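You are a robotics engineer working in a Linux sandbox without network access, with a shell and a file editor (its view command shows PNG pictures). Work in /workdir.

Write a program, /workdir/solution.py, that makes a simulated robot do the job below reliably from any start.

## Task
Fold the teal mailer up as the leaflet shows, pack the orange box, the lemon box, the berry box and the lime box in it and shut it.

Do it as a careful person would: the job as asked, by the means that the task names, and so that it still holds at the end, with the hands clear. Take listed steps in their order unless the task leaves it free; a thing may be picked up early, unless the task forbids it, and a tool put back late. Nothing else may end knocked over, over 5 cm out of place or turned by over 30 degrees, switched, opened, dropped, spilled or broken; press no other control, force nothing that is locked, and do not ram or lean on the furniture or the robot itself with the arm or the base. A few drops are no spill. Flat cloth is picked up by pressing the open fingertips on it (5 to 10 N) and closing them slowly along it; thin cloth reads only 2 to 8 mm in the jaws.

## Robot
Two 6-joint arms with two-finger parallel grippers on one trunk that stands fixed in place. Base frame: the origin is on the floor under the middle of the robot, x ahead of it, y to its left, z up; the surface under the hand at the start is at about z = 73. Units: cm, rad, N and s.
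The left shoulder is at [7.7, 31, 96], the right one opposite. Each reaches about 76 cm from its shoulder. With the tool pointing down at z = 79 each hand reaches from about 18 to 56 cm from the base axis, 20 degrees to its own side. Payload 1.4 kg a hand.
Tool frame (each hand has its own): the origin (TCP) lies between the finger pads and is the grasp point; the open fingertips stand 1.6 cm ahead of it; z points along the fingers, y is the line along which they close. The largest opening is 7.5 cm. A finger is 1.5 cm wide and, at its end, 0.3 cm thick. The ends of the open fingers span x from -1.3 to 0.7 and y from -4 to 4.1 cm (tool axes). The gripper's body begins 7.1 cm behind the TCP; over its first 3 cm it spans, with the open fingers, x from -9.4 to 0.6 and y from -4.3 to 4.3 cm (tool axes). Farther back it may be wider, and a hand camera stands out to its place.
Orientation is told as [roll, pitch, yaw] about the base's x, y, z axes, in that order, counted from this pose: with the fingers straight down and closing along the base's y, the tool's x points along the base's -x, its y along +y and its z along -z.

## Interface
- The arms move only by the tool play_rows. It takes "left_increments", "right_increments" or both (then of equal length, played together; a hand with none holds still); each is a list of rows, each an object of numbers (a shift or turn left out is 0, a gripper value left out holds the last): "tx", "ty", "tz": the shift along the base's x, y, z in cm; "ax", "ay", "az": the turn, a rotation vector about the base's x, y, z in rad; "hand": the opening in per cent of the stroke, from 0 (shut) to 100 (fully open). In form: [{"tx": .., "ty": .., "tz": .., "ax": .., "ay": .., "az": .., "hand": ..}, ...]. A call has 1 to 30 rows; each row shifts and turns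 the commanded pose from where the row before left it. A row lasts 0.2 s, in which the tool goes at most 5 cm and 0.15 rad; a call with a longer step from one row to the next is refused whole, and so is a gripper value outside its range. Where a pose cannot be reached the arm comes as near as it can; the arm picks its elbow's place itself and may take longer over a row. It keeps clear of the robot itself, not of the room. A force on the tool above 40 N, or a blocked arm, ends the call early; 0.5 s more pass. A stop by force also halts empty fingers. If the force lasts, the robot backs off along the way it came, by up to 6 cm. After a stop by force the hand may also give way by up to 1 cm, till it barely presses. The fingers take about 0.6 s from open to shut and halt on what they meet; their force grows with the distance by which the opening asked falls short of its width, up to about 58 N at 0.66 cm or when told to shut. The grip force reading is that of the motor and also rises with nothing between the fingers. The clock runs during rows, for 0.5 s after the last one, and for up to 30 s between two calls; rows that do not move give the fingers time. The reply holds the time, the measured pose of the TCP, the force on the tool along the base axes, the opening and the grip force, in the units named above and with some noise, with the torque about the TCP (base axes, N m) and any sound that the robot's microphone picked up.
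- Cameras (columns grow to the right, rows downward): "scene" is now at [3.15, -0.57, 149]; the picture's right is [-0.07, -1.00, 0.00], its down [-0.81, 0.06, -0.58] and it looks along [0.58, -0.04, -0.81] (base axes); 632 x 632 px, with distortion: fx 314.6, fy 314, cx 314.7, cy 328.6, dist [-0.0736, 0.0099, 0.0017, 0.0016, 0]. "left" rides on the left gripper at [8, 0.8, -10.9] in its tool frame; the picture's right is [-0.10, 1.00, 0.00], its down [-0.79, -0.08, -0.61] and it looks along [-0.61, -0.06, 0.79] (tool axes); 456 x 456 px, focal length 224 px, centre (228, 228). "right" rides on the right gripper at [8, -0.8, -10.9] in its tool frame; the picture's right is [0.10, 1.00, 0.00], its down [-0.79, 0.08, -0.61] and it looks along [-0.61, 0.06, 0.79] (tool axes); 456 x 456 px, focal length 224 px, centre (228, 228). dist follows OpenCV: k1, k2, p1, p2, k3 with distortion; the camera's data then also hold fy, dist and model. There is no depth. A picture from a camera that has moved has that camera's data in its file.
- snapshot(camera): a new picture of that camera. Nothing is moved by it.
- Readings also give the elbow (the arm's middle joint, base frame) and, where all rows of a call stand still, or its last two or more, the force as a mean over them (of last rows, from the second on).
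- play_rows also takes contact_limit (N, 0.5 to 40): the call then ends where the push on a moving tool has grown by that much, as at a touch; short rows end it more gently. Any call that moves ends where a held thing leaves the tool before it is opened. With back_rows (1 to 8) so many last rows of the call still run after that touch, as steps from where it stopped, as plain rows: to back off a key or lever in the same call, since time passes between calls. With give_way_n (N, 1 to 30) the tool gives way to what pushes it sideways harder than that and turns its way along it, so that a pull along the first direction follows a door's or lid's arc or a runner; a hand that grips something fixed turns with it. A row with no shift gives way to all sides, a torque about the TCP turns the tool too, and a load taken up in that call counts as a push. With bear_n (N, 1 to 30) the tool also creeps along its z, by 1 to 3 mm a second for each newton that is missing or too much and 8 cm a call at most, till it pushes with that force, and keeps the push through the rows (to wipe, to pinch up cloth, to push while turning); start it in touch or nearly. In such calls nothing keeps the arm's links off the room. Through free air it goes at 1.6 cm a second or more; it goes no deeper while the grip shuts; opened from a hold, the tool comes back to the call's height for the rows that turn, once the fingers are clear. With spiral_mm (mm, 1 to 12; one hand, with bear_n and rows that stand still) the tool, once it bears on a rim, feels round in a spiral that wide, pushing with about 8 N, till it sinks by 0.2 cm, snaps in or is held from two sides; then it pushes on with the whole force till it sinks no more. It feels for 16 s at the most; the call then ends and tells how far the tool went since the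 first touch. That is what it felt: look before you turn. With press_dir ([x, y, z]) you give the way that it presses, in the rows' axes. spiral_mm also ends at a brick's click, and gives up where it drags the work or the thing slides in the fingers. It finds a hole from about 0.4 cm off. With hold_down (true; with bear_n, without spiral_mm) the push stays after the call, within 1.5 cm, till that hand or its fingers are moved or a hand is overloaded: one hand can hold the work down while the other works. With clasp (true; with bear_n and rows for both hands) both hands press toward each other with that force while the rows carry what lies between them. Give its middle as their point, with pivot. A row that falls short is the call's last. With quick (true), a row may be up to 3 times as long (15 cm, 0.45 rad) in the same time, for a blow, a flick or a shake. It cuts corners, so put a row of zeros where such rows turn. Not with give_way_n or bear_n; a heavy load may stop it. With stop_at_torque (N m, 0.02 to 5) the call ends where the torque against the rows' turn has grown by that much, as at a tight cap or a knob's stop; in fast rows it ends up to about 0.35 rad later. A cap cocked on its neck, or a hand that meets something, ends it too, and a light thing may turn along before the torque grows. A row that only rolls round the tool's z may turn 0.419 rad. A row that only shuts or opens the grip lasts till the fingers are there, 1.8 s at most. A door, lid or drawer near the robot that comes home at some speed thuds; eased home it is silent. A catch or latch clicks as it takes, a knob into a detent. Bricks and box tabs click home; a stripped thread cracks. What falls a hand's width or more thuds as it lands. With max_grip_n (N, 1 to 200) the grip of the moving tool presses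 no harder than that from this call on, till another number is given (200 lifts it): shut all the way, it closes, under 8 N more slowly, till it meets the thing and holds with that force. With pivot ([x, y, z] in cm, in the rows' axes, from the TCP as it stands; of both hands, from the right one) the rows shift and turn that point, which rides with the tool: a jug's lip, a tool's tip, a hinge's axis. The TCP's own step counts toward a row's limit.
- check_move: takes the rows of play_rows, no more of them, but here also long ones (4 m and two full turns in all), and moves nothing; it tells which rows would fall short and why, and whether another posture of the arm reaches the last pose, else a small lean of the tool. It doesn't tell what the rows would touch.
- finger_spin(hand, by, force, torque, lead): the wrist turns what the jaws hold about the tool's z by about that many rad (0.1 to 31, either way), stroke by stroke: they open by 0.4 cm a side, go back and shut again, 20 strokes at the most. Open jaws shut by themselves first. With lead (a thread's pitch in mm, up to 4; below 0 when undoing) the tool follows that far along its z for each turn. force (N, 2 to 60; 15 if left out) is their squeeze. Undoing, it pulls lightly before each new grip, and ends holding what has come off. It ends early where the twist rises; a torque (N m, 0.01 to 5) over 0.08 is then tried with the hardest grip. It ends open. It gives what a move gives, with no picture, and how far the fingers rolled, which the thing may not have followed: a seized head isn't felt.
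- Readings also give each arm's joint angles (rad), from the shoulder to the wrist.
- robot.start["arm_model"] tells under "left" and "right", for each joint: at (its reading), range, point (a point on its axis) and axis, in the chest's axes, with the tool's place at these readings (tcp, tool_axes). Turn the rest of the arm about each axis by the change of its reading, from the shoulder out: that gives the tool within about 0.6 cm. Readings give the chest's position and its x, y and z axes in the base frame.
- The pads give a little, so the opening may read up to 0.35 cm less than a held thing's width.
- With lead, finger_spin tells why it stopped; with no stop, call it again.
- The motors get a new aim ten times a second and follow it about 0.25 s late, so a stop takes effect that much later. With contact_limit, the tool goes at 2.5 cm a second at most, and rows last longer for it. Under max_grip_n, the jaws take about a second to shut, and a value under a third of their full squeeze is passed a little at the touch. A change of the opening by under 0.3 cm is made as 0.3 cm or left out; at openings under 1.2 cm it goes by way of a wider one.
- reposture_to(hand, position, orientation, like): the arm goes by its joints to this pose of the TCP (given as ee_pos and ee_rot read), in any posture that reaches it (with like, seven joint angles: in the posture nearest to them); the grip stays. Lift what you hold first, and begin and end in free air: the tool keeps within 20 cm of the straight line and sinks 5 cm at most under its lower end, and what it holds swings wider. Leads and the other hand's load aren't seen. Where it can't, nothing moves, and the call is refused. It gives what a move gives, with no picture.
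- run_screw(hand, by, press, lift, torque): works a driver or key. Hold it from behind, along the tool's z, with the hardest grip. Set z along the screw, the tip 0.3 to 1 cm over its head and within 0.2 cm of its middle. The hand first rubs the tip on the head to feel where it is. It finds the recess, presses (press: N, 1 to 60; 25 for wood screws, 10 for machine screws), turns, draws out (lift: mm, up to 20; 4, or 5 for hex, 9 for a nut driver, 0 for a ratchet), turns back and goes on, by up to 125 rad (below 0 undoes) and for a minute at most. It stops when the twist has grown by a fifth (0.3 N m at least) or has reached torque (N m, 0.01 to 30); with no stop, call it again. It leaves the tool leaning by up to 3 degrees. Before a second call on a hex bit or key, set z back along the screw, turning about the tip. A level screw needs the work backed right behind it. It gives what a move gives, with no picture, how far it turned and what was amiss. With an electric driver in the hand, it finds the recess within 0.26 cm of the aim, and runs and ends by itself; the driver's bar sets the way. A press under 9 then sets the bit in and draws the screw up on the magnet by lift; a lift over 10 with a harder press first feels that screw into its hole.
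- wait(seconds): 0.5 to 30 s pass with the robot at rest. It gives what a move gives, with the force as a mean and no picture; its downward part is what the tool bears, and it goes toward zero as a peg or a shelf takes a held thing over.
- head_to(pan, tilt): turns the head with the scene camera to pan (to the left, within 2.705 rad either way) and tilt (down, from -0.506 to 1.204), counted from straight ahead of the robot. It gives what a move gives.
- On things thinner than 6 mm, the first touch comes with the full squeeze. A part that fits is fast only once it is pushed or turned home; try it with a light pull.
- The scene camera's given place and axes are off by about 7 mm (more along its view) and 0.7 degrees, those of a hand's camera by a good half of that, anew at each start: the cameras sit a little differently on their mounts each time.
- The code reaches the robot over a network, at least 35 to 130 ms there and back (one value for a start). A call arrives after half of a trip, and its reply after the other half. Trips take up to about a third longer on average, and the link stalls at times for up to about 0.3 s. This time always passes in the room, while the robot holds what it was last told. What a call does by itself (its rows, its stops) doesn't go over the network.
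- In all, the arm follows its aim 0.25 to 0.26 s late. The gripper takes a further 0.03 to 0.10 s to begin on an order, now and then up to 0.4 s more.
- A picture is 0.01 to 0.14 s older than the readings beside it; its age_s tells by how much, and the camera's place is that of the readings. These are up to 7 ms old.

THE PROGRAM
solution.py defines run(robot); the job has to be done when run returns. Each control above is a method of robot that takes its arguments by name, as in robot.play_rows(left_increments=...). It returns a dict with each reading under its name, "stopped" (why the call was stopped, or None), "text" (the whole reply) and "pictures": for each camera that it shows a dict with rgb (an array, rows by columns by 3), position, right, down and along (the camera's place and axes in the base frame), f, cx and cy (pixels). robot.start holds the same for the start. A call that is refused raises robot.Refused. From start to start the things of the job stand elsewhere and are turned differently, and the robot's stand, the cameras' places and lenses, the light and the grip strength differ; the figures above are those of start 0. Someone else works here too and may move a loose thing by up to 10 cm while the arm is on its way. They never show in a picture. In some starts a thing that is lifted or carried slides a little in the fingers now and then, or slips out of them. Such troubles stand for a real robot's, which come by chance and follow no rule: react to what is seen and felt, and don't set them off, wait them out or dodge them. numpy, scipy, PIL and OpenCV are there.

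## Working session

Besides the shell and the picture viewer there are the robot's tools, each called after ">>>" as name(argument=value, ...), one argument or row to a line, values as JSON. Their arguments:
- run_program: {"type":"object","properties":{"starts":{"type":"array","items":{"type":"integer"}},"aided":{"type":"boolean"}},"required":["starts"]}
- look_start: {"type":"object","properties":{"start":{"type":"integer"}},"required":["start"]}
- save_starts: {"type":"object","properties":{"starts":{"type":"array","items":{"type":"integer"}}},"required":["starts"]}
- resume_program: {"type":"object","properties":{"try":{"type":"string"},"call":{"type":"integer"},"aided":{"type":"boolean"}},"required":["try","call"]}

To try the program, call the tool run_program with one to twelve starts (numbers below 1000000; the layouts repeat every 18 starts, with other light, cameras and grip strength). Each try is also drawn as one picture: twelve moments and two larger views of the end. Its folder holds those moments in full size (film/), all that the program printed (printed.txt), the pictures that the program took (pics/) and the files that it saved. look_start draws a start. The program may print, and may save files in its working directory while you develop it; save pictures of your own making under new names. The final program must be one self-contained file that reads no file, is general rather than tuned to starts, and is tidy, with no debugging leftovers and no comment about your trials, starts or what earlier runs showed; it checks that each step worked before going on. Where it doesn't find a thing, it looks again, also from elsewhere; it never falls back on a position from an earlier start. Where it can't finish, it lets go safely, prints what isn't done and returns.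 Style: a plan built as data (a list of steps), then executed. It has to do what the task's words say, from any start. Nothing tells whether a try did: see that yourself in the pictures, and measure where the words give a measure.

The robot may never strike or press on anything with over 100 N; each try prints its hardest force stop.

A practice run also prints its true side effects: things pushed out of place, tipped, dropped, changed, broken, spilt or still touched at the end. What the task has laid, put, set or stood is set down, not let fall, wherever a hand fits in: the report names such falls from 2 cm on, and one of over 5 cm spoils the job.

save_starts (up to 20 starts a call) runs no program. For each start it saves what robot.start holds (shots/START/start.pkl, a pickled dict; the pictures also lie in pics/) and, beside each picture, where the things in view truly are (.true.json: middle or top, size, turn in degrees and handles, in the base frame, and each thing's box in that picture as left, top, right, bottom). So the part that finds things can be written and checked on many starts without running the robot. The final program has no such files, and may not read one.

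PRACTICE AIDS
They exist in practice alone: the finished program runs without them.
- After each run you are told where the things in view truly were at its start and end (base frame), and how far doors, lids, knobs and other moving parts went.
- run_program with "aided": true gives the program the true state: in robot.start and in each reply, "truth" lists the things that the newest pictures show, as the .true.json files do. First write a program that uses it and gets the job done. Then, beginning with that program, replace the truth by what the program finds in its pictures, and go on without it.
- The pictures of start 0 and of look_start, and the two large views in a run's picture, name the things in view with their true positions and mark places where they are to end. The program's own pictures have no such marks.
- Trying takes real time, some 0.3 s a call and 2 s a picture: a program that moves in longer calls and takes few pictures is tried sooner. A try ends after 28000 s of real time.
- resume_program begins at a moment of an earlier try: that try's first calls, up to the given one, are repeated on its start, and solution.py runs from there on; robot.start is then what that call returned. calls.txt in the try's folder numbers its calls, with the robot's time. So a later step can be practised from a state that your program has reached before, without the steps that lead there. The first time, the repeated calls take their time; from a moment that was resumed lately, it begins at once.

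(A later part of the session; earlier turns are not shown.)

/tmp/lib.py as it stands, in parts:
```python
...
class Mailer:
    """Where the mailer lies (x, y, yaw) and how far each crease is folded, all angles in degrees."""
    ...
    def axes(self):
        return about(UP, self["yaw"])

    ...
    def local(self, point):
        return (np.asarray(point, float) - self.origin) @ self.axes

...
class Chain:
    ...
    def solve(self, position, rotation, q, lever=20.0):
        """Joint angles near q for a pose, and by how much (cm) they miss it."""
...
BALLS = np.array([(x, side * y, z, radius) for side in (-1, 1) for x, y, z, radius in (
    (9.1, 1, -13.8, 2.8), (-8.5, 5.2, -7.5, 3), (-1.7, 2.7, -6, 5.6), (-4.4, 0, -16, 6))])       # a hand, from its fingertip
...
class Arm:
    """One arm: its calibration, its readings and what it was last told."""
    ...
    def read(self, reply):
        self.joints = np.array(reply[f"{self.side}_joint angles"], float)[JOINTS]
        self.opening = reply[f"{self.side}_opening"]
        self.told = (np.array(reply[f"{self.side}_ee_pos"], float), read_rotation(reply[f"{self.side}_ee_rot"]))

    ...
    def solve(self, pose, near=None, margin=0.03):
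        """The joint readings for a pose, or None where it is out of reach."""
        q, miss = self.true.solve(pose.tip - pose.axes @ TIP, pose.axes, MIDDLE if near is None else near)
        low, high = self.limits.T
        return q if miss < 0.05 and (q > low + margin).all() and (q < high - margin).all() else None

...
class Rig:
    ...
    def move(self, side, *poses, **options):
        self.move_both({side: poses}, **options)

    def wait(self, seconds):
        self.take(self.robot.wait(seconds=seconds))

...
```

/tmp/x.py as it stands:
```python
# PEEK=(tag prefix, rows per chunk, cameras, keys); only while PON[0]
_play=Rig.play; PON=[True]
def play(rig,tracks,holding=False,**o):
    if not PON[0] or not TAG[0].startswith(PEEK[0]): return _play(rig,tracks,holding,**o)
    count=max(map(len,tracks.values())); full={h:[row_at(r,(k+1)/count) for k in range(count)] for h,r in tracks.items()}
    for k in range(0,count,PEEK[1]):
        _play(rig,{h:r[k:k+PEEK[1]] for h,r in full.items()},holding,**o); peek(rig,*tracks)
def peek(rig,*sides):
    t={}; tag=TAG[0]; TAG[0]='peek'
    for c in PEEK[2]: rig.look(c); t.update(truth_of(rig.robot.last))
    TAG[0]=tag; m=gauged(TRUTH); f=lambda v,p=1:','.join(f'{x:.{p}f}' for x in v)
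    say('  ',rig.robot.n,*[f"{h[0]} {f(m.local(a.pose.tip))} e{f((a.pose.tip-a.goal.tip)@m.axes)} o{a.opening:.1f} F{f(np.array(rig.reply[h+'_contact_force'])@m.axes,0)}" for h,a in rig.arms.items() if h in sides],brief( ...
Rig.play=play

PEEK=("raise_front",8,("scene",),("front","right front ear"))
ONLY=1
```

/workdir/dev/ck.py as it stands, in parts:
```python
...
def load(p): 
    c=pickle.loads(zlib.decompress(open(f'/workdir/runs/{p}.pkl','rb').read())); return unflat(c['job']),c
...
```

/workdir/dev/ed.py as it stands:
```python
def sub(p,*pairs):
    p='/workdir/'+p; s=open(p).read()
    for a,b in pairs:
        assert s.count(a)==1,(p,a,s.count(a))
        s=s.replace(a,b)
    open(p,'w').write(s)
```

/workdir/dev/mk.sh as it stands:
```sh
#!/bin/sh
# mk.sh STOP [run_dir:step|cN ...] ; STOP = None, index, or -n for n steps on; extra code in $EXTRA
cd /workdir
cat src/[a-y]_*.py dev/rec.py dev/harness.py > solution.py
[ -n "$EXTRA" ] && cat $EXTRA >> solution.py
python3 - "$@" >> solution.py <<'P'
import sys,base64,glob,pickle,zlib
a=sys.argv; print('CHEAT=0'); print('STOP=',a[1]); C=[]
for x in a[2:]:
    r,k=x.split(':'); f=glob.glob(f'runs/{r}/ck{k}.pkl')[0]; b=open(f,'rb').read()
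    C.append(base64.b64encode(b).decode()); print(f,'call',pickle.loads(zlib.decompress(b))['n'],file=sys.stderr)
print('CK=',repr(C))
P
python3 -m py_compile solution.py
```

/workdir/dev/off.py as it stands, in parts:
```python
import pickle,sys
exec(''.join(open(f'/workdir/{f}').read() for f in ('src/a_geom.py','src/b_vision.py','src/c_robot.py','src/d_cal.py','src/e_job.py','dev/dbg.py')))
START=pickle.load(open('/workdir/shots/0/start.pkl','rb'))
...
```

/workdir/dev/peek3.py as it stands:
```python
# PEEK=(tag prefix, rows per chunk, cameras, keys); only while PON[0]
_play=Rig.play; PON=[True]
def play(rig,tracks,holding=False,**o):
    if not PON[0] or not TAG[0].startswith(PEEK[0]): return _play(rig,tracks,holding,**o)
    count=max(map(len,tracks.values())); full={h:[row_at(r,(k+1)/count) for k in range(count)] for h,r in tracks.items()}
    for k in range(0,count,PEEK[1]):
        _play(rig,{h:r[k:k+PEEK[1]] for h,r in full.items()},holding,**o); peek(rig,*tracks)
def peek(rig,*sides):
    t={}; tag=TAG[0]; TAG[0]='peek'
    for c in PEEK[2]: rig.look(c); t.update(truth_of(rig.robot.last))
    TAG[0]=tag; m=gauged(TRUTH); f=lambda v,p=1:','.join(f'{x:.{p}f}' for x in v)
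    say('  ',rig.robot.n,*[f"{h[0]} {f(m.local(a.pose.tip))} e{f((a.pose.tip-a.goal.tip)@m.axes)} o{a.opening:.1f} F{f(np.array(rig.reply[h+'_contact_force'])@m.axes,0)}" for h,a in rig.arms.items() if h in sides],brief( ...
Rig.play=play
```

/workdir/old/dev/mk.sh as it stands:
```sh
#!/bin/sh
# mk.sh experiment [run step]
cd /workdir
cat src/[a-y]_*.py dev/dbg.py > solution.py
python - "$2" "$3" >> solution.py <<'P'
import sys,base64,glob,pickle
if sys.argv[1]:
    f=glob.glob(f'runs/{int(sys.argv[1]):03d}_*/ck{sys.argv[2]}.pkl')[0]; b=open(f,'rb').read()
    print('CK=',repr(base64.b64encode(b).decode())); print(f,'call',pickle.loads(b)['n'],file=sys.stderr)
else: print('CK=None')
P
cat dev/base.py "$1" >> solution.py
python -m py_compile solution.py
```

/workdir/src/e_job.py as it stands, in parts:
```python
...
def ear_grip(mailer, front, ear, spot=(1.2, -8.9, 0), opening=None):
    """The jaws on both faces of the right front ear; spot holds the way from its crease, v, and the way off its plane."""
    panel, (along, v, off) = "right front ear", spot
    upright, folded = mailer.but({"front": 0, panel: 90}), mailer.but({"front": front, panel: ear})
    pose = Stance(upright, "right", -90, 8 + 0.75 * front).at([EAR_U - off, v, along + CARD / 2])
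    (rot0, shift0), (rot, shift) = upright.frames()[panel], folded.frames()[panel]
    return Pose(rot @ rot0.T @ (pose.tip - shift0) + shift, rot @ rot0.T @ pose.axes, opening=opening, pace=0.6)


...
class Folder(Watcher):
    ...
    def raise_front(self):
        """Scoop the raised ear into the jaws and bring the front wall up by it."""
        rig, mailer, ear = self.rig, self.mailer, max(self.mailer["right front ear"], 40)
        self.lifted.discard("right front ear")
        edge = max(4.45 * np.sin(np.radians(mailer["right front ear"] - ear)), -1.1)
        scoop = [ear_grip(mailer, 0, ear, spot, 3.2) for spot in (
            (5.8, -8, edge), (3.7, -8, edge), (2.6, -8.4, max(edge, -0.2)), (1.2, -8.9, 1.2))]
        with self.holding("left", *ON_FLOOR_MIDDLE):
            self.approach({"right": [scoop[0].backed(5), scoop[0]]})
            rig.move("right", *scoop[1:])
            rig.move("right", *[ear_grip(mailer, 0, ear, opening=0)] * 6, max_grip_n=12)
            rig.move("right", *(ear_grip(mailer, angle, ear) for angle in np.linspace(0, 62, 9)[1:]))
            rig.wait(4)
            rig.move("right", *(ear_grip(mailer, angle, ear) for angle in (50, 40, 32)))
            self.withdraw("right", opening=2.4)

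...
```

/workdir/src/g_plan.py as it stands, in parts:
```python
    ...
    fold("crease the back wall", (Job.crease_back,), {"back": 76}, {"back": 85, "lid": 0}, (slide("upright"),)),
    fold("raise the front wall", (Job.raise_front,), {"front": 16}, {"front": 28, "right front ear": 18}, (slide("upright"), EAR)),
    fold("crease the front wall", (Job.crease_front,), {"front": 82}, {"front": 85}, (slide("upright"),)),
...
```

>>> resume_program(
  try="170_start63",
  call=247,
  aided=true,
)

```text
start 63: the program ran to its end; ended at 517 s after 60 calls; force stops 0; side effects: none; picture: runs/172_start63/film.png
truly, at the start (base frame, cm): teal mailer middle [28.0, -2.5, 73.1], turned -90.0 degrees; orange box middle [39.0, 30.8, 73.9], turned 124.0 degrees; teal mailer inside top [28.4, -2.5, 73.2], turned -90.0 degrees; lemon box middle [38.3, -18.2, 73.9], turned -162.0 degrees; berry box middle [50.4, 26.1, 73.9], turned -176.0 degrees; lime box middle [52.3, -29.6, 73.9], turned 120.0 degrees; teal mailer right back ear middle [35.2, -12.6, 73.1], turned to 0.0 degrees (shut 90.0, open 0.0); teal mailer right wall top middle [28.0, -16.0, 73.1], turned to -0.0 degrees (shut 90.0, open 0.0); teal mailer right lid wing middle [42.9, -11.8, 73.1], turned to 0.0 degrees (shut 90.0, open 0.0); teal mailer right inner wall middle [28.0, -18.7, 73.1], turned to -0.0 degrees (shut 90.0, open 0.0); teal mailer right outer wall middle [28.0, -13.3, 73.1], turned to -0.0 degrees (shut 90.0, open 0.0); teal mailer back wall middle [35.4, -2.5, 73.1], turned to -0.0 degrees (shut 90.0, open 0.0); teal mailer lid middle [42.7, -2.5, 73.1], turned to -0.0 degrees (shut 90.0, open 0.0); teal mailer right front ear middle [20.8, -12.6, 73.1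], turned to -0.0 degrees (shut 90.0, open 0.0); mill crank middle [39.0, 50.3, 76.1], turned -90.0 degrees; teal mailer tuck flap middle [49.7, -2.5, 73.1], turned to -0.0 degrees (shut 90.0, open 0.0)
truly, at the end (base frame, cm): teal mailer middle [42.2, 0.1, 73.1], turned -92.0 degrees; orange box middle [39.0, 30.8, 73.9], turned 124.0 degrees; teal mailer inside top [42.6, 0.1, 73.2], turned -92.0 degrees; lemon box middle [38.3, -29.9, 73.9], turned 179.0 degrees; berry box middle [54.4, 23.0, 73.9], turned 179.0 degrees; lime box middle [37.9, -36.6, 73.9], turned 180.0 degrees; cracked liner middle [39.5, -49.0, 81.7], turned 90.0 degrees; flask cup middle [37.5, -65.0, 89.6], turned -90.0 degrees; mill crank middle [39.0, 50.3, 76.1], turned -90.0 degrees; domed thumb nut middle [45.0, 47.0, 75.0], turned 90.0 degrees; ring burr middle [33.5, 58.5, 74.3], turned -120.0 degrees; parts board middle [45.0, 50.0, 74.1], turned -90.0 degrees; mill spindle middle [51.0, 53.5, 80.0], turned 90.0 degrees; setting wheel middle [45.0, 53.3, 74.4], turned 90.0 degrees; flask casing middle [37.5, -65.0, 80.5], turned -90.0 degrees; cone burr middle [51.0, 47.0, 75.1], turned 90.0 degrees
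truly, parts that move: teal mailer right back ear turns from 90 (shut) to 0 (open) degrees: 0 at the start, -1.3 to 0 on the way, -1.3 at the end; teal mailer right wall top turns from 90 (shut) to 0 (open) degrees: -0 at the start, -0.1 to -0 on the way, -0.1 at the end; teal mailer right lid wing turns from 90 (shut) to 0 (open) degrees: 0 at the start, 0 to 21.7 on the way, 21.7 at the end; teal mailer right inner wall turns from 90 (shut) to 0 (open) degrees: -0 at the start, -0 to 0.1 on the way, 0.1 at the end; teal mailer right outer wall turns from 90 (shut) to 0 (open) degrees: -0 at the start, -0 to 0.1 on the way, 0.1 at the end; teal mailer back wall turns from 90 (shut) to 0 (open) degrees: -0 at the start, -0 to 77.2 on the way, 77.2 at the end; teal mailer lid turns from 90 (shut) to 0 (open) degrees: -0 at the start, -0 to -0 on the way, 0 at the end; teal mailer right front ear turns from 90 (shut) to 0 (open) degrees: -0 at the start, -0 to 43.9 on the way, 22.8 at the end
DONE 9
c 307 cpu 6 {}
```

```bash
cd /workdir; cut -c1-200 runs/172_start63/log.txt | head -90
```

```text
== 8 c248
[c248 t463] raise_front
   250 l -5.7,-1.4,9.5 e-0.1,-0.1,-0.2 o4.4 F0,1,2 
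   252 l -0.7,0.2,1.4 e-0.0,0.2,-0.1 o0.0 F-1,-1,1 
   254 l -0.4,0.1,1.6 e0.2,0.1,0.1 o0.0 F1,2,-1 
   256 l -0.8,-0.2,1.2 e-0.2,-0.2,-0.3 o0.0 F1,0,1 
   258 l -0.7,-0.1,1.3 e-0.1,-0.1,-0.2 o0.0 F-0,-2,-2 
   261 l -0.8,-0.9,-0.2 e-0.2,-0.9,-0.6 o0.0 F-2,-1,17 
   263 r 18.0,-6.9,7.7 e0.1,-0.2,-0.2 o3.2 F1,-0,1 rfe=19
   265 r 17.0,-8.4,6.0 e0.1,-0.3,-0.2 o3.2 F-1,0,2 rfe=19
   267 r 13.5,-8.1,3.1 e-0.0,-0.5,-0.2 o3.2 F1,-0,1 rfe=19
   269 r 13.1,-8.0,2.8 e0.0,-0.5,-0.3 o3.2 F0,1,1 rfe=19
   271 r 13.0,-7.3,3.0 e-0.1,0.2,-0.0 o3.2 F1,-1,-2 rfe=19
   273 r 13.1,-7.3,3.1 e-0.0,0.2,0.1 o3.2 F-0,1,-1 rfe=19
   275 r 13.1,-7.5,3.1 e0.0,-0.0,0.1 o3.2 F0,-1,1 rfe=19
   277 r 9.7,-8.2,1.6 e0.1,-0.2,-0.1 o3.2 F0,1,-1 rfe=21
   279 r 8.4,-8.5,1.8 e0.3,-0.2,-0.0 o3.2 F2,2,-1 rfe=33
   281 r 9.0,-8.7,0.8 e0.2,-0.3,-0.1 o0.1 F0,-2,2 rfe=40
   283 r 9.1,-7.5,2.2 e-0.1,-0.5,-0.5 o0.2 F-1,-1,-4 front=24 rfe=42
   285 r 9.0,-6.0,3.3 e-0.2,-0.7,-0.6 o0.2 F-0,-2,-4 front=52 rfe=43
   288 r 9.1,-7.1,2.8 e0.0,-0.1,-0.0 o0.2 F-2,-0,2 front=36 rfe=41
   290 r 12.8,-8.0,8.2 e0.2,-0.3,-0.1 o2.5 F-0,-0,-1 front=28 rfe=23
   292 r 14.4,-8.0,11.4 e0.1,0.1,0.2 o2.5 F0,1,-2 front=28 rfe=23
   294 r 18.2,-5.8,13.3 e-0.0,0.2,0.2 o7.5 F-0,1,-0 front=28 rfe=23
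   296 r 20.6,-2.5,16.6 e0.0,0.3,0.2 o7.5 F-0,0,-1 front=28 rfe=23
   298 l -5.2,-1.3,7.5 e-0.1,-0.1,-0.1 o0.0 F2,3,-1 front=28
   300 l -6.0,-1.6,9.0 e-0.2,-0.2,-0.1 o0.0 F1,1,-0 front=28
   302 l -18.6,-2.9,16.3 e0.1,0.4,-0.0 o7.5 F-0,2,-1 rfe=23
     -> front=30 back=80 lid=-5 tuck=6 lfe=3 lo=4 lr=-2 li=-2 rfe=26 rw=22 x=41.5 y=0.5 yaw=-91 ERR 
   307 l -40.4,-15.4,26.1 e-0.1,-0.2,0.1 o7.5 F1,-0,-1 r 41.6,-13.7,26.2 e-0.0,0.1,0.2 o7.5 F-1,-1,-2 
```

```bash
cd /workdir; (cat dev/peek3.py; echo; echo 'PEEK=("crease_front",6,("scene",),("front","right front ear","tilt","yaw"))') > /tmp/x.py; EXTRA=/tmp/x.py sh dev/mk.sh 10 170_start63:c247 170_start65:c223 170_start57:c228
```

```text
runs/170_start63/ckc247.pkl call 247
runs/170_start65/ckc223.pkl call 223
runs/170_start57/ckc228.pkl call 228
```

>>> resume_program(
  try="170_start63",
  call=247,
  aided=true,
)

```text
start 63: the program ran to its end; ended at 630 s after 144 calls; force stops 0; side effects: none; picture: runs/173_start63/film.png
truly, at the start (base frame, cm): teal mailer middle [28.0, -2.5, 73.1], turned -90.0 degrees; orange box middle [39.0, 30.8, 73.9], turned 124.0 degrees; teal mailer inside top [28.4, -2.5, 73.2], turned -90.0 degrees; lemon box middle [38.3, -18.2, 73.9], turned -162.0 degrees; berry box middle [50.4, 26.1, 73.9], turned -176.0 degrees; lime box middle [52.3, -29.6, 73.9], turned 120.0 degrees; teal mailer right back ear middle [35.2, -12.6, 73.1], turned to 0.0 degrees (shut 90.0, open 0.0); teal mailer right wall top middle [28.0, -16.0, 73.1], turned to -0.0 degrees (shut 90.0, open 0.0); teal mailer right lid wing middle [42.9, -11.8, 73.1], turned to 0.0 degrees (shut 90.0, open 0.0); teal mailer right inner wall middle [28.0, -18.7, 73.1], turned to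 -0.0 degrees (shut 90.0, open 0.0); teal mailer right outer wall middle [28.0, -13.3, 73.1], turned to -0.0 degrees (shut 90.0, open 0.0); teal mailer back wall middle [35.4, -2.5, 73.1], turned to -0.0 degrees (shut 90.0, open 0.0); teal mailer lid middle [42.7, -2.5, 73.1], turned to -0.0 degrees (shut 90.0, open 0.0); teal mailer right front ear middle [20.8, -12.6, 73.1], turned to -0.0 degrees (shut 90.0, open 0.0); mill crank middle [39.0, 50.3, 76.1], turned -90.0 degrees; teal mailer tuck flap middle [49.7, -2.5, 73.1], turned to -0.0 degrees (shut 90.0, open 0.0)
truly, at the end (base frame, cm): teal mailer middle [42.9, -1.1, 73.1], turned -90.0 degrees; orange box middle [39.0, 30.8, 73.9], turned 124.0 degrees; teal mailer inside top [43.3, -1.1, 73.2], turned -90.0 degrees; lemon box middle [38.3, -29.9, 73.9], turned 179.0 degrees; berry box middle [54.4, 23.0, 73.9], turned 179.0 degrees; lime box middle [37.9, -36.6, 73.9], turned 180.0 degrees; cracked liner middle [39.5, -49.0, 81.7], turned 90.0 degrees; flask cup middle [37.5, -65.0, 89.6], turned -90.0 degrees; mill crank middle [39.0, 50.3, 76.1], turned -90.0 degrees; domed thumb nut middle [45.0, 47.0, 75.0], turned 90.0 degrees; ring burr middle [33.5, 58.5, 74.3], turned -120.0 degrees; mill spindle middle [51.0, 53.5, 80.0], turned 90.0 degrees; parts board middle [45.0, 50.0, 74.1], turned -90.0 degrees; setting wheel middle [45.0, 53.3, 74.4], turned 90.0 degrees; flask casing middle [37.5, -65.0, 80.5], turned -90.0 degrees; cone burr middle [51.0, 47.0, 75.1], turned 90.0 degrees
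truly, parts that move: teal mailer right back ear turns from 90 (shut) to 0 (open) degrees: 0 at the start, -1.3 to 0 on the way, -1.1 at the end; teal mailer right wall top turns from 90 (shut) to 0 (open) degrees: -0 at the start, -0.1 to 1.1 on the way, 1.1 at the end; teal mailer right lid wing turns from 90 (shut) to 0 (open) degrees: 0 at the start, 0 to 21.7 on the way, 21.6 at the end; teal mailer right inner wall turns from 90 (shut) to 0 (open) degrees: -0 at the start, -0 to 0.2 on the way, 0.2 at the end; teal mailer right outer wall turns from 90 (shut) to 0 (open) degrees: -0 at the start, -7.2 to 0.3 on the way, -0 at the end; teal mailer back wall turns from 90 (shut) to 0 (open) degrees: -0 at the start, -0 to 77.2 on the way, 75.6 at the end; teal mailer lid turns from 90 (shut) to 0 (open) degrees: -0 at the start, -0.2 to 0.1 on the way, -0.2 at the end; teal mailer right front ear turns from 90 (shut) to 0 (open) degrees: -0 at the start, -7.3 to 43.2 on the way, 0.8 at the end
DONE 10
c 391 cpu 20 {'crease_front': 2}
```

```bash
cd /workdir; cut -c1-200 runs/173_start63/log.txt | head -60
```

```text
== 8 c248
[c248 t463] raise_front
     -> front=30 back=80 lid=-4 tuck=4 lfe=2 lr=2 li=2 rfe=25 rbe=2 rw=21 x=41.7 y=0.3 yaw=-89 ERR 
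== 9 c271
[c271 t504] crease_front
   273 l -10.3,0.0,9.6 e-0.0,-0.1,-0.3 o4.6 F-1,-1,1 front=29 yaw=-90
   275 l -5.6,1.8,1.4 e0.1,0.3,-0.1 o0.0 F-1,-1,1 front=29 yaw=-90
   277 l -5.6,1.4,1.2 e0.0,-0.1,-0.2 o0.0 F1,2,-1 front=29 yaw=-90
   279 l -5.8,1.1,1.2 e-0.2,-0.4,-0.3 o0.0 F1,2,-2 front=29 yaw=-90
   281 l -5.6,1.7,1.6 e0.1,0.2,0.2 o0.0 F0,-2,-1 front=29 yaw=-90
   284 l -6.0,1.0,-0.1 e-0.3,-0.4,-0.6 o0.0 F-0,-1,16 front=29 yaw=-90
   286 r 4.5,-9.0,7.5 e0.0,-0.3,-0.2 o4.0 F-1,0,2 front=29 rfe=22 yaw=-90
   288 r 4.8,-9.4,1.6 e0.3,-0.3,-0.2 o4.0 F0,-1,2 front=29 rfe=22 yaw=-90
   290 r 4.3,-9.0,1.8 e-0.2,0.1,0.1 o4.0 F1,-1,2 front=29 rfe=22 yaw=-90
   292 r 4.4,-9.1,1.7 e-0.1,-0.0,-0.0 o4.0 F-0,0,1 front=29 rfe=22 yaw=-90
   294 r 4.5,-7.3,2.8 e0.0,-0.1,0.0 o4.0 F-1,1,-2 front=30 rfe=22 yaw=-90
   296 r 4.6,-5.7,4.7 e0.1,-0.1,-0.1 o4.0 F-0,-3,-4 front=55 rfe=22 yaw=-90
   298 r 4.5,-4.2,4.9 e0.2,-0.4,-0.4 o4.0 F2,-5,1 front=73 rfe=22 yaw=-88
   300 r 4.2,-2.5,4.2 e-0.1,-0.7,-0.3 o4.0 F1,-5,2 front=96 rfe=22 yaw=-88
   302 r 4.3,-2.9,2.0 e0.0,-1.6,-0.9 o4.0 F1,-7,3 front=89 rfe=22 yaw=-84
   304 r 4.6,-3.0,0.9 e0.3,-2.0,-1.4 o4.0 F0,-5,1 front=79 rfe=22 yaw=-84
   307 r 4.3,-3.6,2.6 e0.3,-1.3,-1.0 o4.0 F-1,2,-2 front=76 rfe=22 yaw=-82
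   309 r 4.0,-4.6,4.0 e0.3,-0.5,-0.7 o4.0 F0,2,-2 front=68 rfe=22 yaw=-82
   311 r 3.6,-6.0,4.9 e0.1,-0.1,-0.0 o4.0 F-1,1,-0 front=55 rfe=22 yaw=-82
   313 r 3.1,-7.1,11.4 e-0.2,0.3,0.4 o4.0 F0,-1,-2 front=50 rfe=22 yaw=-82
   315 r 19.2,-7.2,16.6 e-0.0,0.2,0.3 o7.5 F-0,-1,-1 front=50 yaw=-82
   317 l -8.2,0.8,5.1 e0.1,0.2,0.3 o0.0 F2,2,-1 front=50 yaw=-82
   319 l -10.7,0.2,9.6 e-0.2,-0.1,0.3 o0.0 F1,1,-2 front=50 yaw=-82
   321 l -19.5,-1.2,16.4 e-0.0,0.1,0.1 o7.5 F-0,1,-1 rfe=22 yaw=-82
     -> front=50 lo=4 lr=-5 li=-1 x=43.0 yaw=-81 ERR lr-5
[c324 t556] slide upright
     -> back=79 rfe=23 rbe=3 x=42.1 y=-0.7 yaw=-90 ERR lr-5
[c336 t573] crease_front
   338 l -10.2,0.0,9.6 e-0.0,-0.0,-0.3 o4.5 F-1,-1,0 front=50 yaw=-91
   340 l -5.6,1.7,1.4 e-0.1,0.2,-0.1 o0.0 F-1,-1,1 front=50 yaw=-91
   342 l -5.7,1.3,1.2 e-0.1,-0.1,-0.3 o0.0 F1,3,-1 front=50 yaw=-91
   344 l -5.6,1.2,1.2 e-0.0,-0.2,-0.2 o0.0 F-1,-2,-0 front=50 yaw=-91
   346 l -5.5,1.5,1.5 e0.1,0.0,0.1 o0.0 F0,0,-2 front=50 yaw=-91
   349 l -5.8,0.7,-0.2 e-0.2,-0.8,-0.6 o0.0 F-0,-0,15 front=50 yaw=-91
   351 r 4.8,-8.8,8.8 e0.2,-0.2,-0.0 o4.1 F-0,2,2 front=50 rfe=22 yaw=-91
   353 r 4.9,-9.2,2.7 e0.3,-0.4,-0.3 o4.1 F0,1,1 front=50 rfe=22 yaw=-91
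   355 r 4.4,-8.6,3.1 e-0.3,0.2,0.2 o4.1 F1,-0,2 front=50 rfe=22 yaw=-91
   357 r 4.6,-8.8,3.0 e0.0,0.1,0.0 o4.1 F-1,1,2 front=50 rfe=22 yaw=-91
   359 r 4.3,-6.2,4.5 e-0.3,0.3,0.4 o4.1 F-0,-1,-3 front=50 rfe=22 yaw=-91
   361 r 4.4,-4.4,5.4 e-0.2,0.1,0.2 o4.1 F-1,-2,-1 front=75 rfe=22 yaw=-91
   363 r 4.3,-2.3,5.2 e-0.3,-0.0,0.2 o4.1 F2,-6,3 front=101 rfe=22 yaw=-91
   365 r 4.0,-1.5,4.0 e-0.6,-1.0,0.3 o4.1 F2,-7,6 front=113 rfe=20 tilt=2 yaw=-91
   367 r 4.1,-0.8,2.3 e-0.3,-1.1,-0.1 o4.1 F1,-7,7 front=140 rfe=-3 yaw=-90
   370 r 4.4,-1.3,3.5 e-0.0,-0.6,-0.1 o4.1 F-0,3,0 front=123 yaw=-90
   372 r 4.4,-2.7,4.4 e-0.1,-0.3,-0.3 o4.1 F-0,2,-1 front=99 yaw=-90
   374 r 4.3,-4.4,5.0 e-0.1,-0.0,0.0 o4.1 F-1,1,-1 front=84 yaw=-90
   376 r 4.2,-5.4,11.4 e-0.2,0.4,0.4 o4.1 F-1,-1,-2 front=84 yaw=-90
   378 r 19.3,-3.9,16.2 e0.1,0.1,-0.1 o7.5 F-1,-4,-1 front=84 yaw=-90
   380 l -8.0,0.8,4.9 e0.1,0.1,0.1 o0.0 F1,0,-1 front=84 yaw=-90
   382 l -10.3,0.0,9.6 e-0.0,-0.0,0.2 o0.0 F1,0,-1 front=84 yaw=-90
   384 l -20.0,-3.0,16.2 e-0.1,0.3,-0.1 o7.5 F1,0,-1 yaw=-90
     -> front=92 tuck=1 lo=6 lw=-2 rfe=-1 rbe=-1 rw=20 ERR lo+5 lr-6
   389 l -37.9,-9.6,23.1 e-0.2,0.3,0.1 o7.5 F1,-1,-3 r 35.6,-11.3,23.1 e-0.2,0.0,0.1 o7.5 F-0,-1,-3 yaw=-90
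   391 l -42.1,-14.2,26.2 e-0.1,0.4,0.2 o7.5 F0,0,-1 r 39.8,-15.9,26.1 e-0.2,-0.0,0.1 o7.5 F-0,-1,-1 yaw=-90
```

```bash
cd /workdir; cat > /tmp/e.py <<'E'
exec(open('/workdir/dev/ed.py').read())
sub('src/e_job.py',('8 + 0.75 * front','min(8 + 0.75 * front, 60)'))
E
python3 /tmp/e.py; cat src/[a-y]_*.py > /tmp/lib.py; cat > /tmp/t.py <<'E'
exec(open('/tmp/lib.py').read())
import pickle,zlib,glob
np.set_printoptions(precision=2,suppress=True)
st=pickle.load(open('shots/0/start.pkl','rb')) if glob.glob('shots/0/start.pkl') else pickle.load(open(glob.glob('shots/*/start.pkl')[0],'rb'))
arm=Arm(st,'right'); print(arm.limits.T)
for y in (-4,4):
  m=Mailer(dict(x=41.5,y=y,yaw=-90))
  for a,e in ((0,40),(30,40),(55,40),(70,30),(85,10),(88,-15),(70,0),(60,5),(52,5)):
    p=ear_grip(m,a,e)
    q=arm.solve(p,margin=0.05); b=p.tip+BALLS[:,:3]@p.axes.T
    cs=np.array([p.tip+p.axes@[x,yy,z] for x in(-9.4,.6) for yy in(-4.3,4.3) for z in(-8.7,)])
    print(y,a,e,m.local(p.tip),q,'room %.1f'%p.room,'cam',m.local(b[0]).round(0),'low %.1f'%(cs[:,2].min()-73))
E
python3 /tmp/t.py
```

```text
[[-2.58 -1.54  0.35 -1.54  0.03 -2.06]
 [ 3.02  2.06  3.05  1.54  3.11  2.06]]
-4 0 40 [ 9.02 -8.46  0.89] [ 0.09  0.67  2.38 -0.22  0.73  0.3 ] room 2.7 cam [ 19. -19.   8.] low 3.1
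-4 30 40 [ 9.18 -7.48  2.67] [ 0.1   0.57  2.37 -0.1   0.88  0.68] room 3.9 cam [ 15. -18.  13.] low 4.8
-4 55 40 [ 9.29 -6.13  3.67] [0.16 0.52 2.23 0.2  1.07 0.92] room 8.3 cam [ 12. -15.  17.] low 6.9
-4 70 30 [ 9.5  -5.38  3.88] [0.17 0.52 2.19 0.29 1.14 1.17] room 11.4 cam [  9. -12.  19.] low 7.4
-4 85 10 [ 9.7  -4.93  3.83] [0.11 0.57 2.16 0.35 1.06 1.5 ] room 12.1 cam [ 9. -8. 20.] low 6.5
-4 88 -15 [ 9.67 -5.45  3.8 ] None room 8.5 cam [ 8. -7. 20.] low 6.4
-4 70 0 [ 9.73 -6.17  3.59] [ 0.13  0.44  2.59 -0.31  1.1   1.71] room 8.9 cam [  9. -13.  19.] low 4.8
-4 60 5 [ 9.68 -6.61  3.34] [ 0.08  0.55  2.64 -0.56  0.96  1.55] room 7.6 cam [ 11. -16.  17.] low 2.9
-4 52 5 [ 9.65 -7.02  3.03] [ 0.03  0.69  2.68 -0.84  0.84  1.49] room 5.1 cam [ 12. -18.  15.] low 1.0
4 0 40 [ 9.02 -8.46  0.89] [ 0.35  0.7   2.36 -0.48  0.85  0.63] room 2.7 cam [ 19. -19.   8.] low 3.1
4 30 40 [ 9.18 -7.48  2.67] [ 0.36  0.6   2.34 -0.29  0.98  0.98] room 3.9 cam [ 15. -18.  13.] low 4.8
4 55 40 [ 9.29 -6.13  3.67] [0.4  0.56 2.16 0.1  1.13 1.17] room 8.3 cam [ 12. -15.  17.] low 6.9
4 70 30 [ 9.5  -5.38  3.88] [0.4  0.56 2.11 0.22 1.19 1.41] room 11.4 cam [  9. -12.  19.] low 7.4
4 85 10 [ 9.7  -4.93  3.83] [0.35 0.6  2.12 0.24 1.09 1.77] room 12.1 cam [ 9. -8. 20.] low 6.5
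4 88 -15 [ 9.67 -5.45  3.8 ] None room 8.5 cam [ 8. -7. 20.] low 6.4
4 70 0 [ 9.73 -6.17  3.59] [ 0.43  0.49  2.53 -0.4   1.23  2.  ] room 8.9 cam [  9. -13.  19.] low 4.8
4 60 5 [ 9.68 -6.61  3.34] [ 0.39  0.59  2.6  -0.71  1.14  1.85] room 7.6 cam [ 11. -16.  17.] low 2.9
4 52 5 [ 9.65 -7.02  3.03] [ 0.36  0.74  2.65 -1.04  1.05  1.8 ] room 5.1 cam [ 12. -18.  15.] low 1.0
```

```bash
cd /workdir; cat > /tmp/t.py <<'E'
src=open('/tmp/lib.py').read().replace('min(8 + 0.75 * front, 60)','PP'); exec(src)
import pickle,zlib,glob
np.set_printoptions(precision=2,suppress=True)
st=pickle.load(open('shots/0/start.pkl','rb')) if glob.glob('shots/0/start.pkl') else pickle.load(open(glob.glob('shots/*/start.pkl')[0],'rb'))
arm=Arm(st,'right'); arm.limits[5]=[-3,3]
for y in (2,):
  m=Mailer(dict(x=41.5,y=y,yaw=-90))
  for a,e in ((80,-12),(90,-12),(100,-12),(110,-12),(120,-5)):
   for PP in (40,50,60,75):
    p=ear_grip(m,a,e)
    q=arm.solve(p,margin=0.05); b=p.tip+BALLS[:,:3]@p.axes.T
    cs=np.array([p.tip+p.axes@[x,yy,z] for x in(-9.4,.6) for yy in(-4.3,4.3) for z in(-8.7,)])
    print(y,a,e,PP,q,'room %.1f'%p.room,'cam',m.local(b[0]).round(0),'low %.1f'%(cs[:,2].min()-73))
E
python3 /tmp/t.py; sed -n 112,130p src/b_xboxes.py
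```

```text
2 80 -12 40 [ 0.24  0.75  2.59 -0.82  0.84  2.18] room 8.8 cam [ 14. -11.  19.] low 0.8
2 80 -12 50 [ 0.3   0.58  2.58 -0.56  1.02  2.17] room 8.6 cam [ 11. -10.  20.] low 3.0
2 80 -12 60 [ 0.37  0.46  2.54 -0.32  1.2   2.2 ] room 8.3 cam [  9. -10.  20.] low 5.3
2 80 -12 75 [0.5  0.38 2.4  0.04 1.45 2.27] room 8.0 cam [ 4. -9. 19.] low 8.6
2 90 -12 40 [ 0.22  0.69  2.48 -0.49  0.8   2.19] room 9.3 cam [14. -7. 20.] low 2.1
2 90 -12 50 [ 0.27  0.57  2.44 -0.23  0.96  2.17] room 9.2 cam [11. -7. 20.] low 4.4
2 90 -12 60 [ 0.34  0.49  2.37 -0.    1.13  2.18] room 9.3 cam [ 9. -6. 20.] low 6.6
2 90 -12 75 [0.44 0.46 2.21 0.32 1.36 2.24] room 9.5 cam [ 4. -5. 20.] low 9.9
2 100 -12 40 [ 0.2   0.69  2.34 -0.18  0.76  2.19] room 9.7 cam [14. -4. 20.] low 1.8
2 100 -12 50 [0.25 0.61 2.27 0.07 0.92 2.16] room 10.0 cam [11. -3. 20.] low 4.1
2 100 -12 60 [0.31 0.57 2.17 0.29 1.07 2.16] room 10.4 cam [ 9. -2. 20.] low 6.3
2 100 -12 75 [0.4  0.57 1.99 0.59 1.29 2.2 ] room 11.1 cam [ 4. -2. 19.] low 9.5
2 110 -12 40 [0.19 0.73 2.19 0.11 0.72 2.18] room 10.4 cam [14. -0. 19.] low 1.5
2 110 -12 50 [0.23 0.69 2.08 0.35 0.87 2.14] room 11.0 cam [11.  0. 20.] low 3.7
2 110 -12 60 [0.28 0.68 1.97 0.56 1.02 2.13] room 11.8 cam [ 9.  1. 19.] low 5.8
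2 110 -12 75 [0.36 0.72 1.75 0.85 1.23 2.16] room 13.0 cam [ 4.  2. 19.] low 8.8
2 120 -5 40 [0.16 0.91 1.86 0.6  0.65 1.95] room 12.5 cam [14.  3. 18.] low 0.3
2 120 -5 50 [0.2  0.9  1.75 0.78 0.8  1.93] room 13.5 cam [11.  4. 18.] low 2.3
2 120 -5 60 [0.24 0.9  1.63 0.94 0.95 1.93] room 14.5 cam [ 9.  4. 18.] low 4.2
2 120 -5 75 [0.32 0.95 1.41 1.18 1.17 1.97] room 16.1 cam [ 4.  4. 17.] low 7.0
        self.top = parts == np.bincount(parts[things]).argmax()
        bare = self.top & ~things
        front = np.percentile(self.XS[bare[:, np.abs(self.YS) < 25].argmax(0)], 25)
        band = (self.XS > front + 3) & (self.XS < front + 30)
        left = np.median(self.YS[::-1][self.top[band, ::-1].argmax(1)])
        self.top &= (self.XS[:, None] >= front) & (self.YS <= left)
        y = np.clip(left - 37, -5, 2)
        ahead = self.top[self.XS > front + 15][:, np.abs(self.YS - y) < 9]
        back = front + 15 + self.CELL * np.percentile(ahead.argmin(0), 20)
        self.edges = (front, back, left)
        self.places = {name: Mailer({"x": x, "y": y, "yaw": -90.0})
                       for name, x in (("flat", np.clip(back - 25.5, 31, 35.5)), ("upright", 41.5))}

    def has_room(self, pose):
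        """Whether a hand in this pose keeps away from what stands behind and beside the free top."""
        points, (_, back, left) = pose.tip + HULL @ pose.axes.T, self.edges
        x, y, _ = points[points[:, 2] < TABLE_Z + 19].T
        free = self.top[tuple(np.minimum(np.searchsorted(cells, at), len(cells) - 1) for cells, at in ((self.XS, x), (self.YS, y)))]
        return bool(((left - 82 < y) & (y < left + 10) & (free | (x < back - 1) | (y > left - 3))).all())
```

```bash
cd /workdir; cat > /tmp/e.py <<'E'
exec(open('/workdir/dev/ed.py').read())
sub('src/e_job.py',('min(8 + 0.75 * front, 60)','min(8 + 0.75 * front, 57)'),
('''            rig.move("right", *(ear_grip(mailer, angle, ear) for angle in np.linspace(0, 62, 9)[1:]))
            rig.wait(4)
            rig.move("right", *(ear_grip(mailer, angle, ear) for angle in (50, 40, 32)))
''','''            rig.move("right", *(ear_grip(mailer, angle, np.interp(angle, (55, 100), (ear, -8))) for angle in np.linspace(0, 100, 14)[1:]))
            rig.wait(6)
            rig.move("right", *(ear_grip(mailer, *angles) for angles in ((88, -6), (75, 2), (64, 8))))
'''),('bring the front wall up by it.','bring the front wall up by it; bend the ear back on the way.'))
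sub('src/g_plan.py',('{"front": 16}, {"front": 28, "right front ear": 18}','{"front": 25}, {"front": 52, "right front ear": 10}'))
E
python3 /tmp/e.py; (cat dev/peek3.py; echo; echo 'PEEK=(("crease_front","raise_front"),9,("scene",),("front","right front ear","tilt","yaw"))') > /tmp/x.py; EXTRA=/tmp/x.py sh dev/mk.sh 10 170_start63:c247 170_start65:c223 170_start57:c228
```

```text
runs/170_start63/ckc247.pkl call 247
runs/170_start65/ckc223.pkl call 223
runs/170_start57/ckc228.pkl call 228
```

>>> resume_program(
  try="170_start63",
  call=247,
  aided=true,
)

```text
start 63: the program ran to its end; ended at 574 s after 102 calls; force stops 1, the hardest at 40 N; side effects: none; picture: runs/174_start63/film.png
truly, at the start (base frame, cm): teal mailer middle [28.0, -2.5, 73.1], turned -90.0 degrees; orange box middle [39.0, 30.8, 73.9], turned 124.0 degrees; teal mailer inside top [28.4, -2.5, 73.2], turned -90.0 degrees; lemon box middle [38.3, -18.2, 73.9], turned -162.0 degrees; berry box middle [50.4, 26.1, 73.9], turned -176.0 degrees; lime box middle [52.3, -29.6, 73.9], turned 120.0 degrees; teal mailer right back ear middle [35.2, -12.6, 73.1], turned to 0.0 degrees (shut 90.0, open 0.0); teal mailer right wall top middle [28.0, -16.0, 73.1], turned to -0.0 degrees (shut 90.0, open 0.0); teal mailer right lid wing middle [42.9, -11.8, 73.1], turned to 0.0 degrees (shut 90.0, open 0.0); teal mailer right inner wall middle [28.0, -18.7, 73.1], turned to -0.0 degrees (shut 90.0, open 0.0); teal mailer right outer wall middle [28.0, -13.3, 73.1], turned to -0.0 degrees (shut 90.0, open 0.0); teal mailer back wall middle [35.4, -2.5, 73.1], turned to -0.0 degrees (shut 90.0, open 0.0); teal mailer lid middle [42.7, -2.5, 73.1], turned to -0.0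 degrees (shut 90.0, open 0.0); teal mailer right front ear middle [20.8, -12.6, 73.1], turned to -0.0 degrees (shut 90.0, open 0.0); mill crank middle [39.0, 50.3, 76.1], turned -90.0 degrees; teal mailer tuck flap middle [49.7, -2.5, 73.1], turned to -0.0 degrees (shut 90.0, open 0.0)
truly, at the end (base frame, cm): teal mailer middle [42.1, -0.4, 73.1], turned -91.0 degrees; orange box middle [39.0, 30.8, 73.9], turned 124.0 degrees; teal mailer inside top [42.5, -0.4, 73.2], turned -91.0 degrees; lemon box middle [38.3, -29.9, 73.9], turned 179.0 degrees; berry box middle [54.4, 23.0, 73.9], turned 179.0 degrees; lime box middle [37.9, -36.6, 73.9], turned 180.0 degrees; cracked liner middle [39.5, -49.0, 81.7], turned 90.0 degrees; flask cup middle [37.5, -65.0, 89.6], turned -90.0 degrees; mill crank middle [39.0, 50.3, 76.1], turned -90.0 degrees; domed thumb nut middle [45.0, 47.0, 75.0], turned 90.0 degrees; ring burr middle [33.5, 58.5, 74.3], turned -120.0 degrees; mill spindle middle [51.0, 53.5, 80.0], turned 90.0 degrees; parts board middle [45.0, 50.0, 74.1], turned -90.0 degrees; setting wheel middle [45.0, 53.3, 74.4], turned 90.0 degrees; flask casing middle [37.5, -65.0, 80.5], turned -90.0 degrees; cone burr middle [51.0, 47.0, 75.1], turned 90.0 degrees
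truly, parts that move: teal mailer right back ear turns from 90 (shut) to 0 (open) degrees: 0 at the start, -1.3 to 0 on the way, -1.2 at the end; teal mailer right wall top turns from 90 (shut) to 0 (open) degrees: -0 at the start, -0.1 to 0.6 on the way, 0.6 at the end; teal mailer right lid wing turns from 90 (shut) to 0 (open) degrees: 0 at the start, 0 to 21.7 on the way, 21.6 at the end; teal mailer right inner wall turns from 90 (shut) to 0 (open) degrees: -0 at the start, -0 to 0.1 on the way, 0.1 at the end; teal mailer right outer wall turns from 90 (shut) to 0 (open) degrees: -0 at the start, -0.3 to 0.2 on the way, 0 at the end; teal mailer back wall turns from 90 (shut) to 0 (open) degrees: -0 at the start, -0 to 77.2 on the way, 76.9 at the end; teal mailer lid turns from 90 (shut) to 0 (open) degrees: -0 at the start, -0 to -0 on the way, 0 at the end; teal mailer right front ear turns from 90 (shut) to 0 (open) degrees: -0 at the start, -28.9 to 42.5 on the way, -8.2 at the end
raise the front wall: a pose was out of reach
DONE 10
c 349 cpu 12 {}
```

```bash
cd /workdir; grep -v '^ *[0-9]* l ' runs/174_start63/log.txt | cut -c1-200 | head -70
```

```text
== 8 c248
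[c248 t463] raise_front
   263 r 17.7,-7.6,7.0 e0.0,-0.4,-0.2 o3.2 F-1,-0,2 rfe=19 yaw=-90
   265 r 17.0,-8.4,6.0 e-0.0,-0.3,-0.1 o3.2 F-1,0,3 rfe=19 yaw=-90
   267 r 13.2,-8.0,2.8 e-0.0,-0.6,-0.2 o3.2 F1,-1,2 rfe=19 yaw=-90
   269 r 13.2,-7.0,3.0 e0.0,0.5,0.0 o3.2 F-1,0,-1 rfe=19 yaw=-90
   271 r 13.2,-7.5,3.1 e0.0,-0.0,0.0 o3.2 F-0,1,-2 rfe=19 yaw=-90
   273 r 9.3,-8.4,1.6 e0.1,-0.3,-0.1 o3.2 F0,2,-1 rfe=25 yaw=-90
   275 r 8.4,-8.5,1.7 e0.1,-0.1,-0.1 o3.2 F1,2,-2 rfe=34 yaw=-90
   277 r 9.1,-8.5,0.8 e0.1,-0.1,-0.1 o0.1 F-0,-1,1 rfe=41 yaw=-90
   279 r 9.0,-7.2,2.4 e-0.2,-0.3,-0.5 o0.2 F-2,2,-8 front=29 rfe=42 yaw=-91
   281 r 9.3,-5.6,3.2 e-0.0,-0.3,-0.6 o0.2 F-1,-0,-7 front=58 rfe=33 yaw=-91
   283 r 9.7,-4.8,3.1 e0.2,-0.3,-0.7 o0.1 F-1,-1,-5 front=86 rfe=8 yaw=-91
   285 r 9.5,-4.8,2.9 e0.1,-0.4,-0.8 o0.1 F0,-2,-5 front=100 rfe=-7 yaw=-90
   288 r 9.7,-5.6,3.0 e0.4,0.2,-0.7 o0.1 F-4,4,-8 front=72 rfe=3 yaw=-90
   290 r 9.7,-5.8,2.7 e0.5,0.0,-0.8 o0.1 F-3,3,-7 front=64 rfe=9 yaw=-91
     !! c291 a pose was out of reach out of reach, approached as far as the arm can: row 1 (row 1: the arm can't take that pose from this posture; short by 0.0 cm and 0.052 rad)
     STOP 292 stopped in row 5 (right hand): the force on the tool passed  ([36.1, -9.39, 75.24], [0.5, -0.3, 0.0], 4.45)
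     -> front=57 back=80 lid=-4 lw=-3 rfe=4 rr=2 ri=2 rw=23 x=41.2 yaw=-90 ERR 
== 9 c306
[c306 t521] crease_front
   315 r 4.4,-8.5,9.5 e-0.1,-0.1,0.1 o4.0 F-1,1,-1 front=57 rfe=5 yaw=-91
   317 r 4.7,-8.9,3.4 e0.2,-0.2,-0.2 o4.0 F0,2,2 front=57 rfe=5 yaw=-91
   319 r 4.2,-8.6,3.6 e-0.2,0.1,0.0 o4.0 F1,-1,2 front=57 rfe=5 yaw=-91
   321 r 4.3,-8.7,3.7 e-0.1,-0.0,0.1 o4.0 F-1,0,-3 front=57 rfe=5 yaw=-91
   323 r 4.5,-8.8,3.6 e0.1,-0.1,0.0 o4.0 F-0,-0,1 front=57 rfe=5 yaw=-91
   325 r 4.2,-5.0,5.2 e-0.2,0.1,0.1 o4.0 F-0,-3,-2 front=66 rfe=5 yaw=-91
   327 r 4.4,-1.4,5.0 e-0.0,0.5,0.2 o4.0 F2,-3,2 front=112 rfe=5 yaw=-91
   329 r 4.4,0.6,3.1 e0.0,0.3,0.5 o4.0 F2,-4,6 front=145 rfe=-16 yaw=-91
   331 r 4.4,0.7,2.9 e-0.0,0.4,0.6 o4.0 F2,-3,9 front=148 rfe=-24 yaw=-91
   334 r 4.4,-1.5,4.0 e0.0,-0.2,-0.3 o4.0 F0,0,-0 front=119 rfe=-8 yaw=-91
   336 r 4.6,-4.3,4.8 e0.2,-0.1,-0.2 o4.0 F-1,2,-1 front=89 rfe=-8 yaw=-91
   338 r 4.3,-5.3,11.2 e-0.1,0.3,0.2 o4.0 F1,0,-2 front=89 rfe=-8 yaw=-91
   340 r 20.1,-2.6,16.2 e0.0,0.1,-0.1 o7.5 F-0,-2,-0 front=89 yaw=-91
     -> front=94 lfe=-16 rfe=2 ERR rfe+10
```

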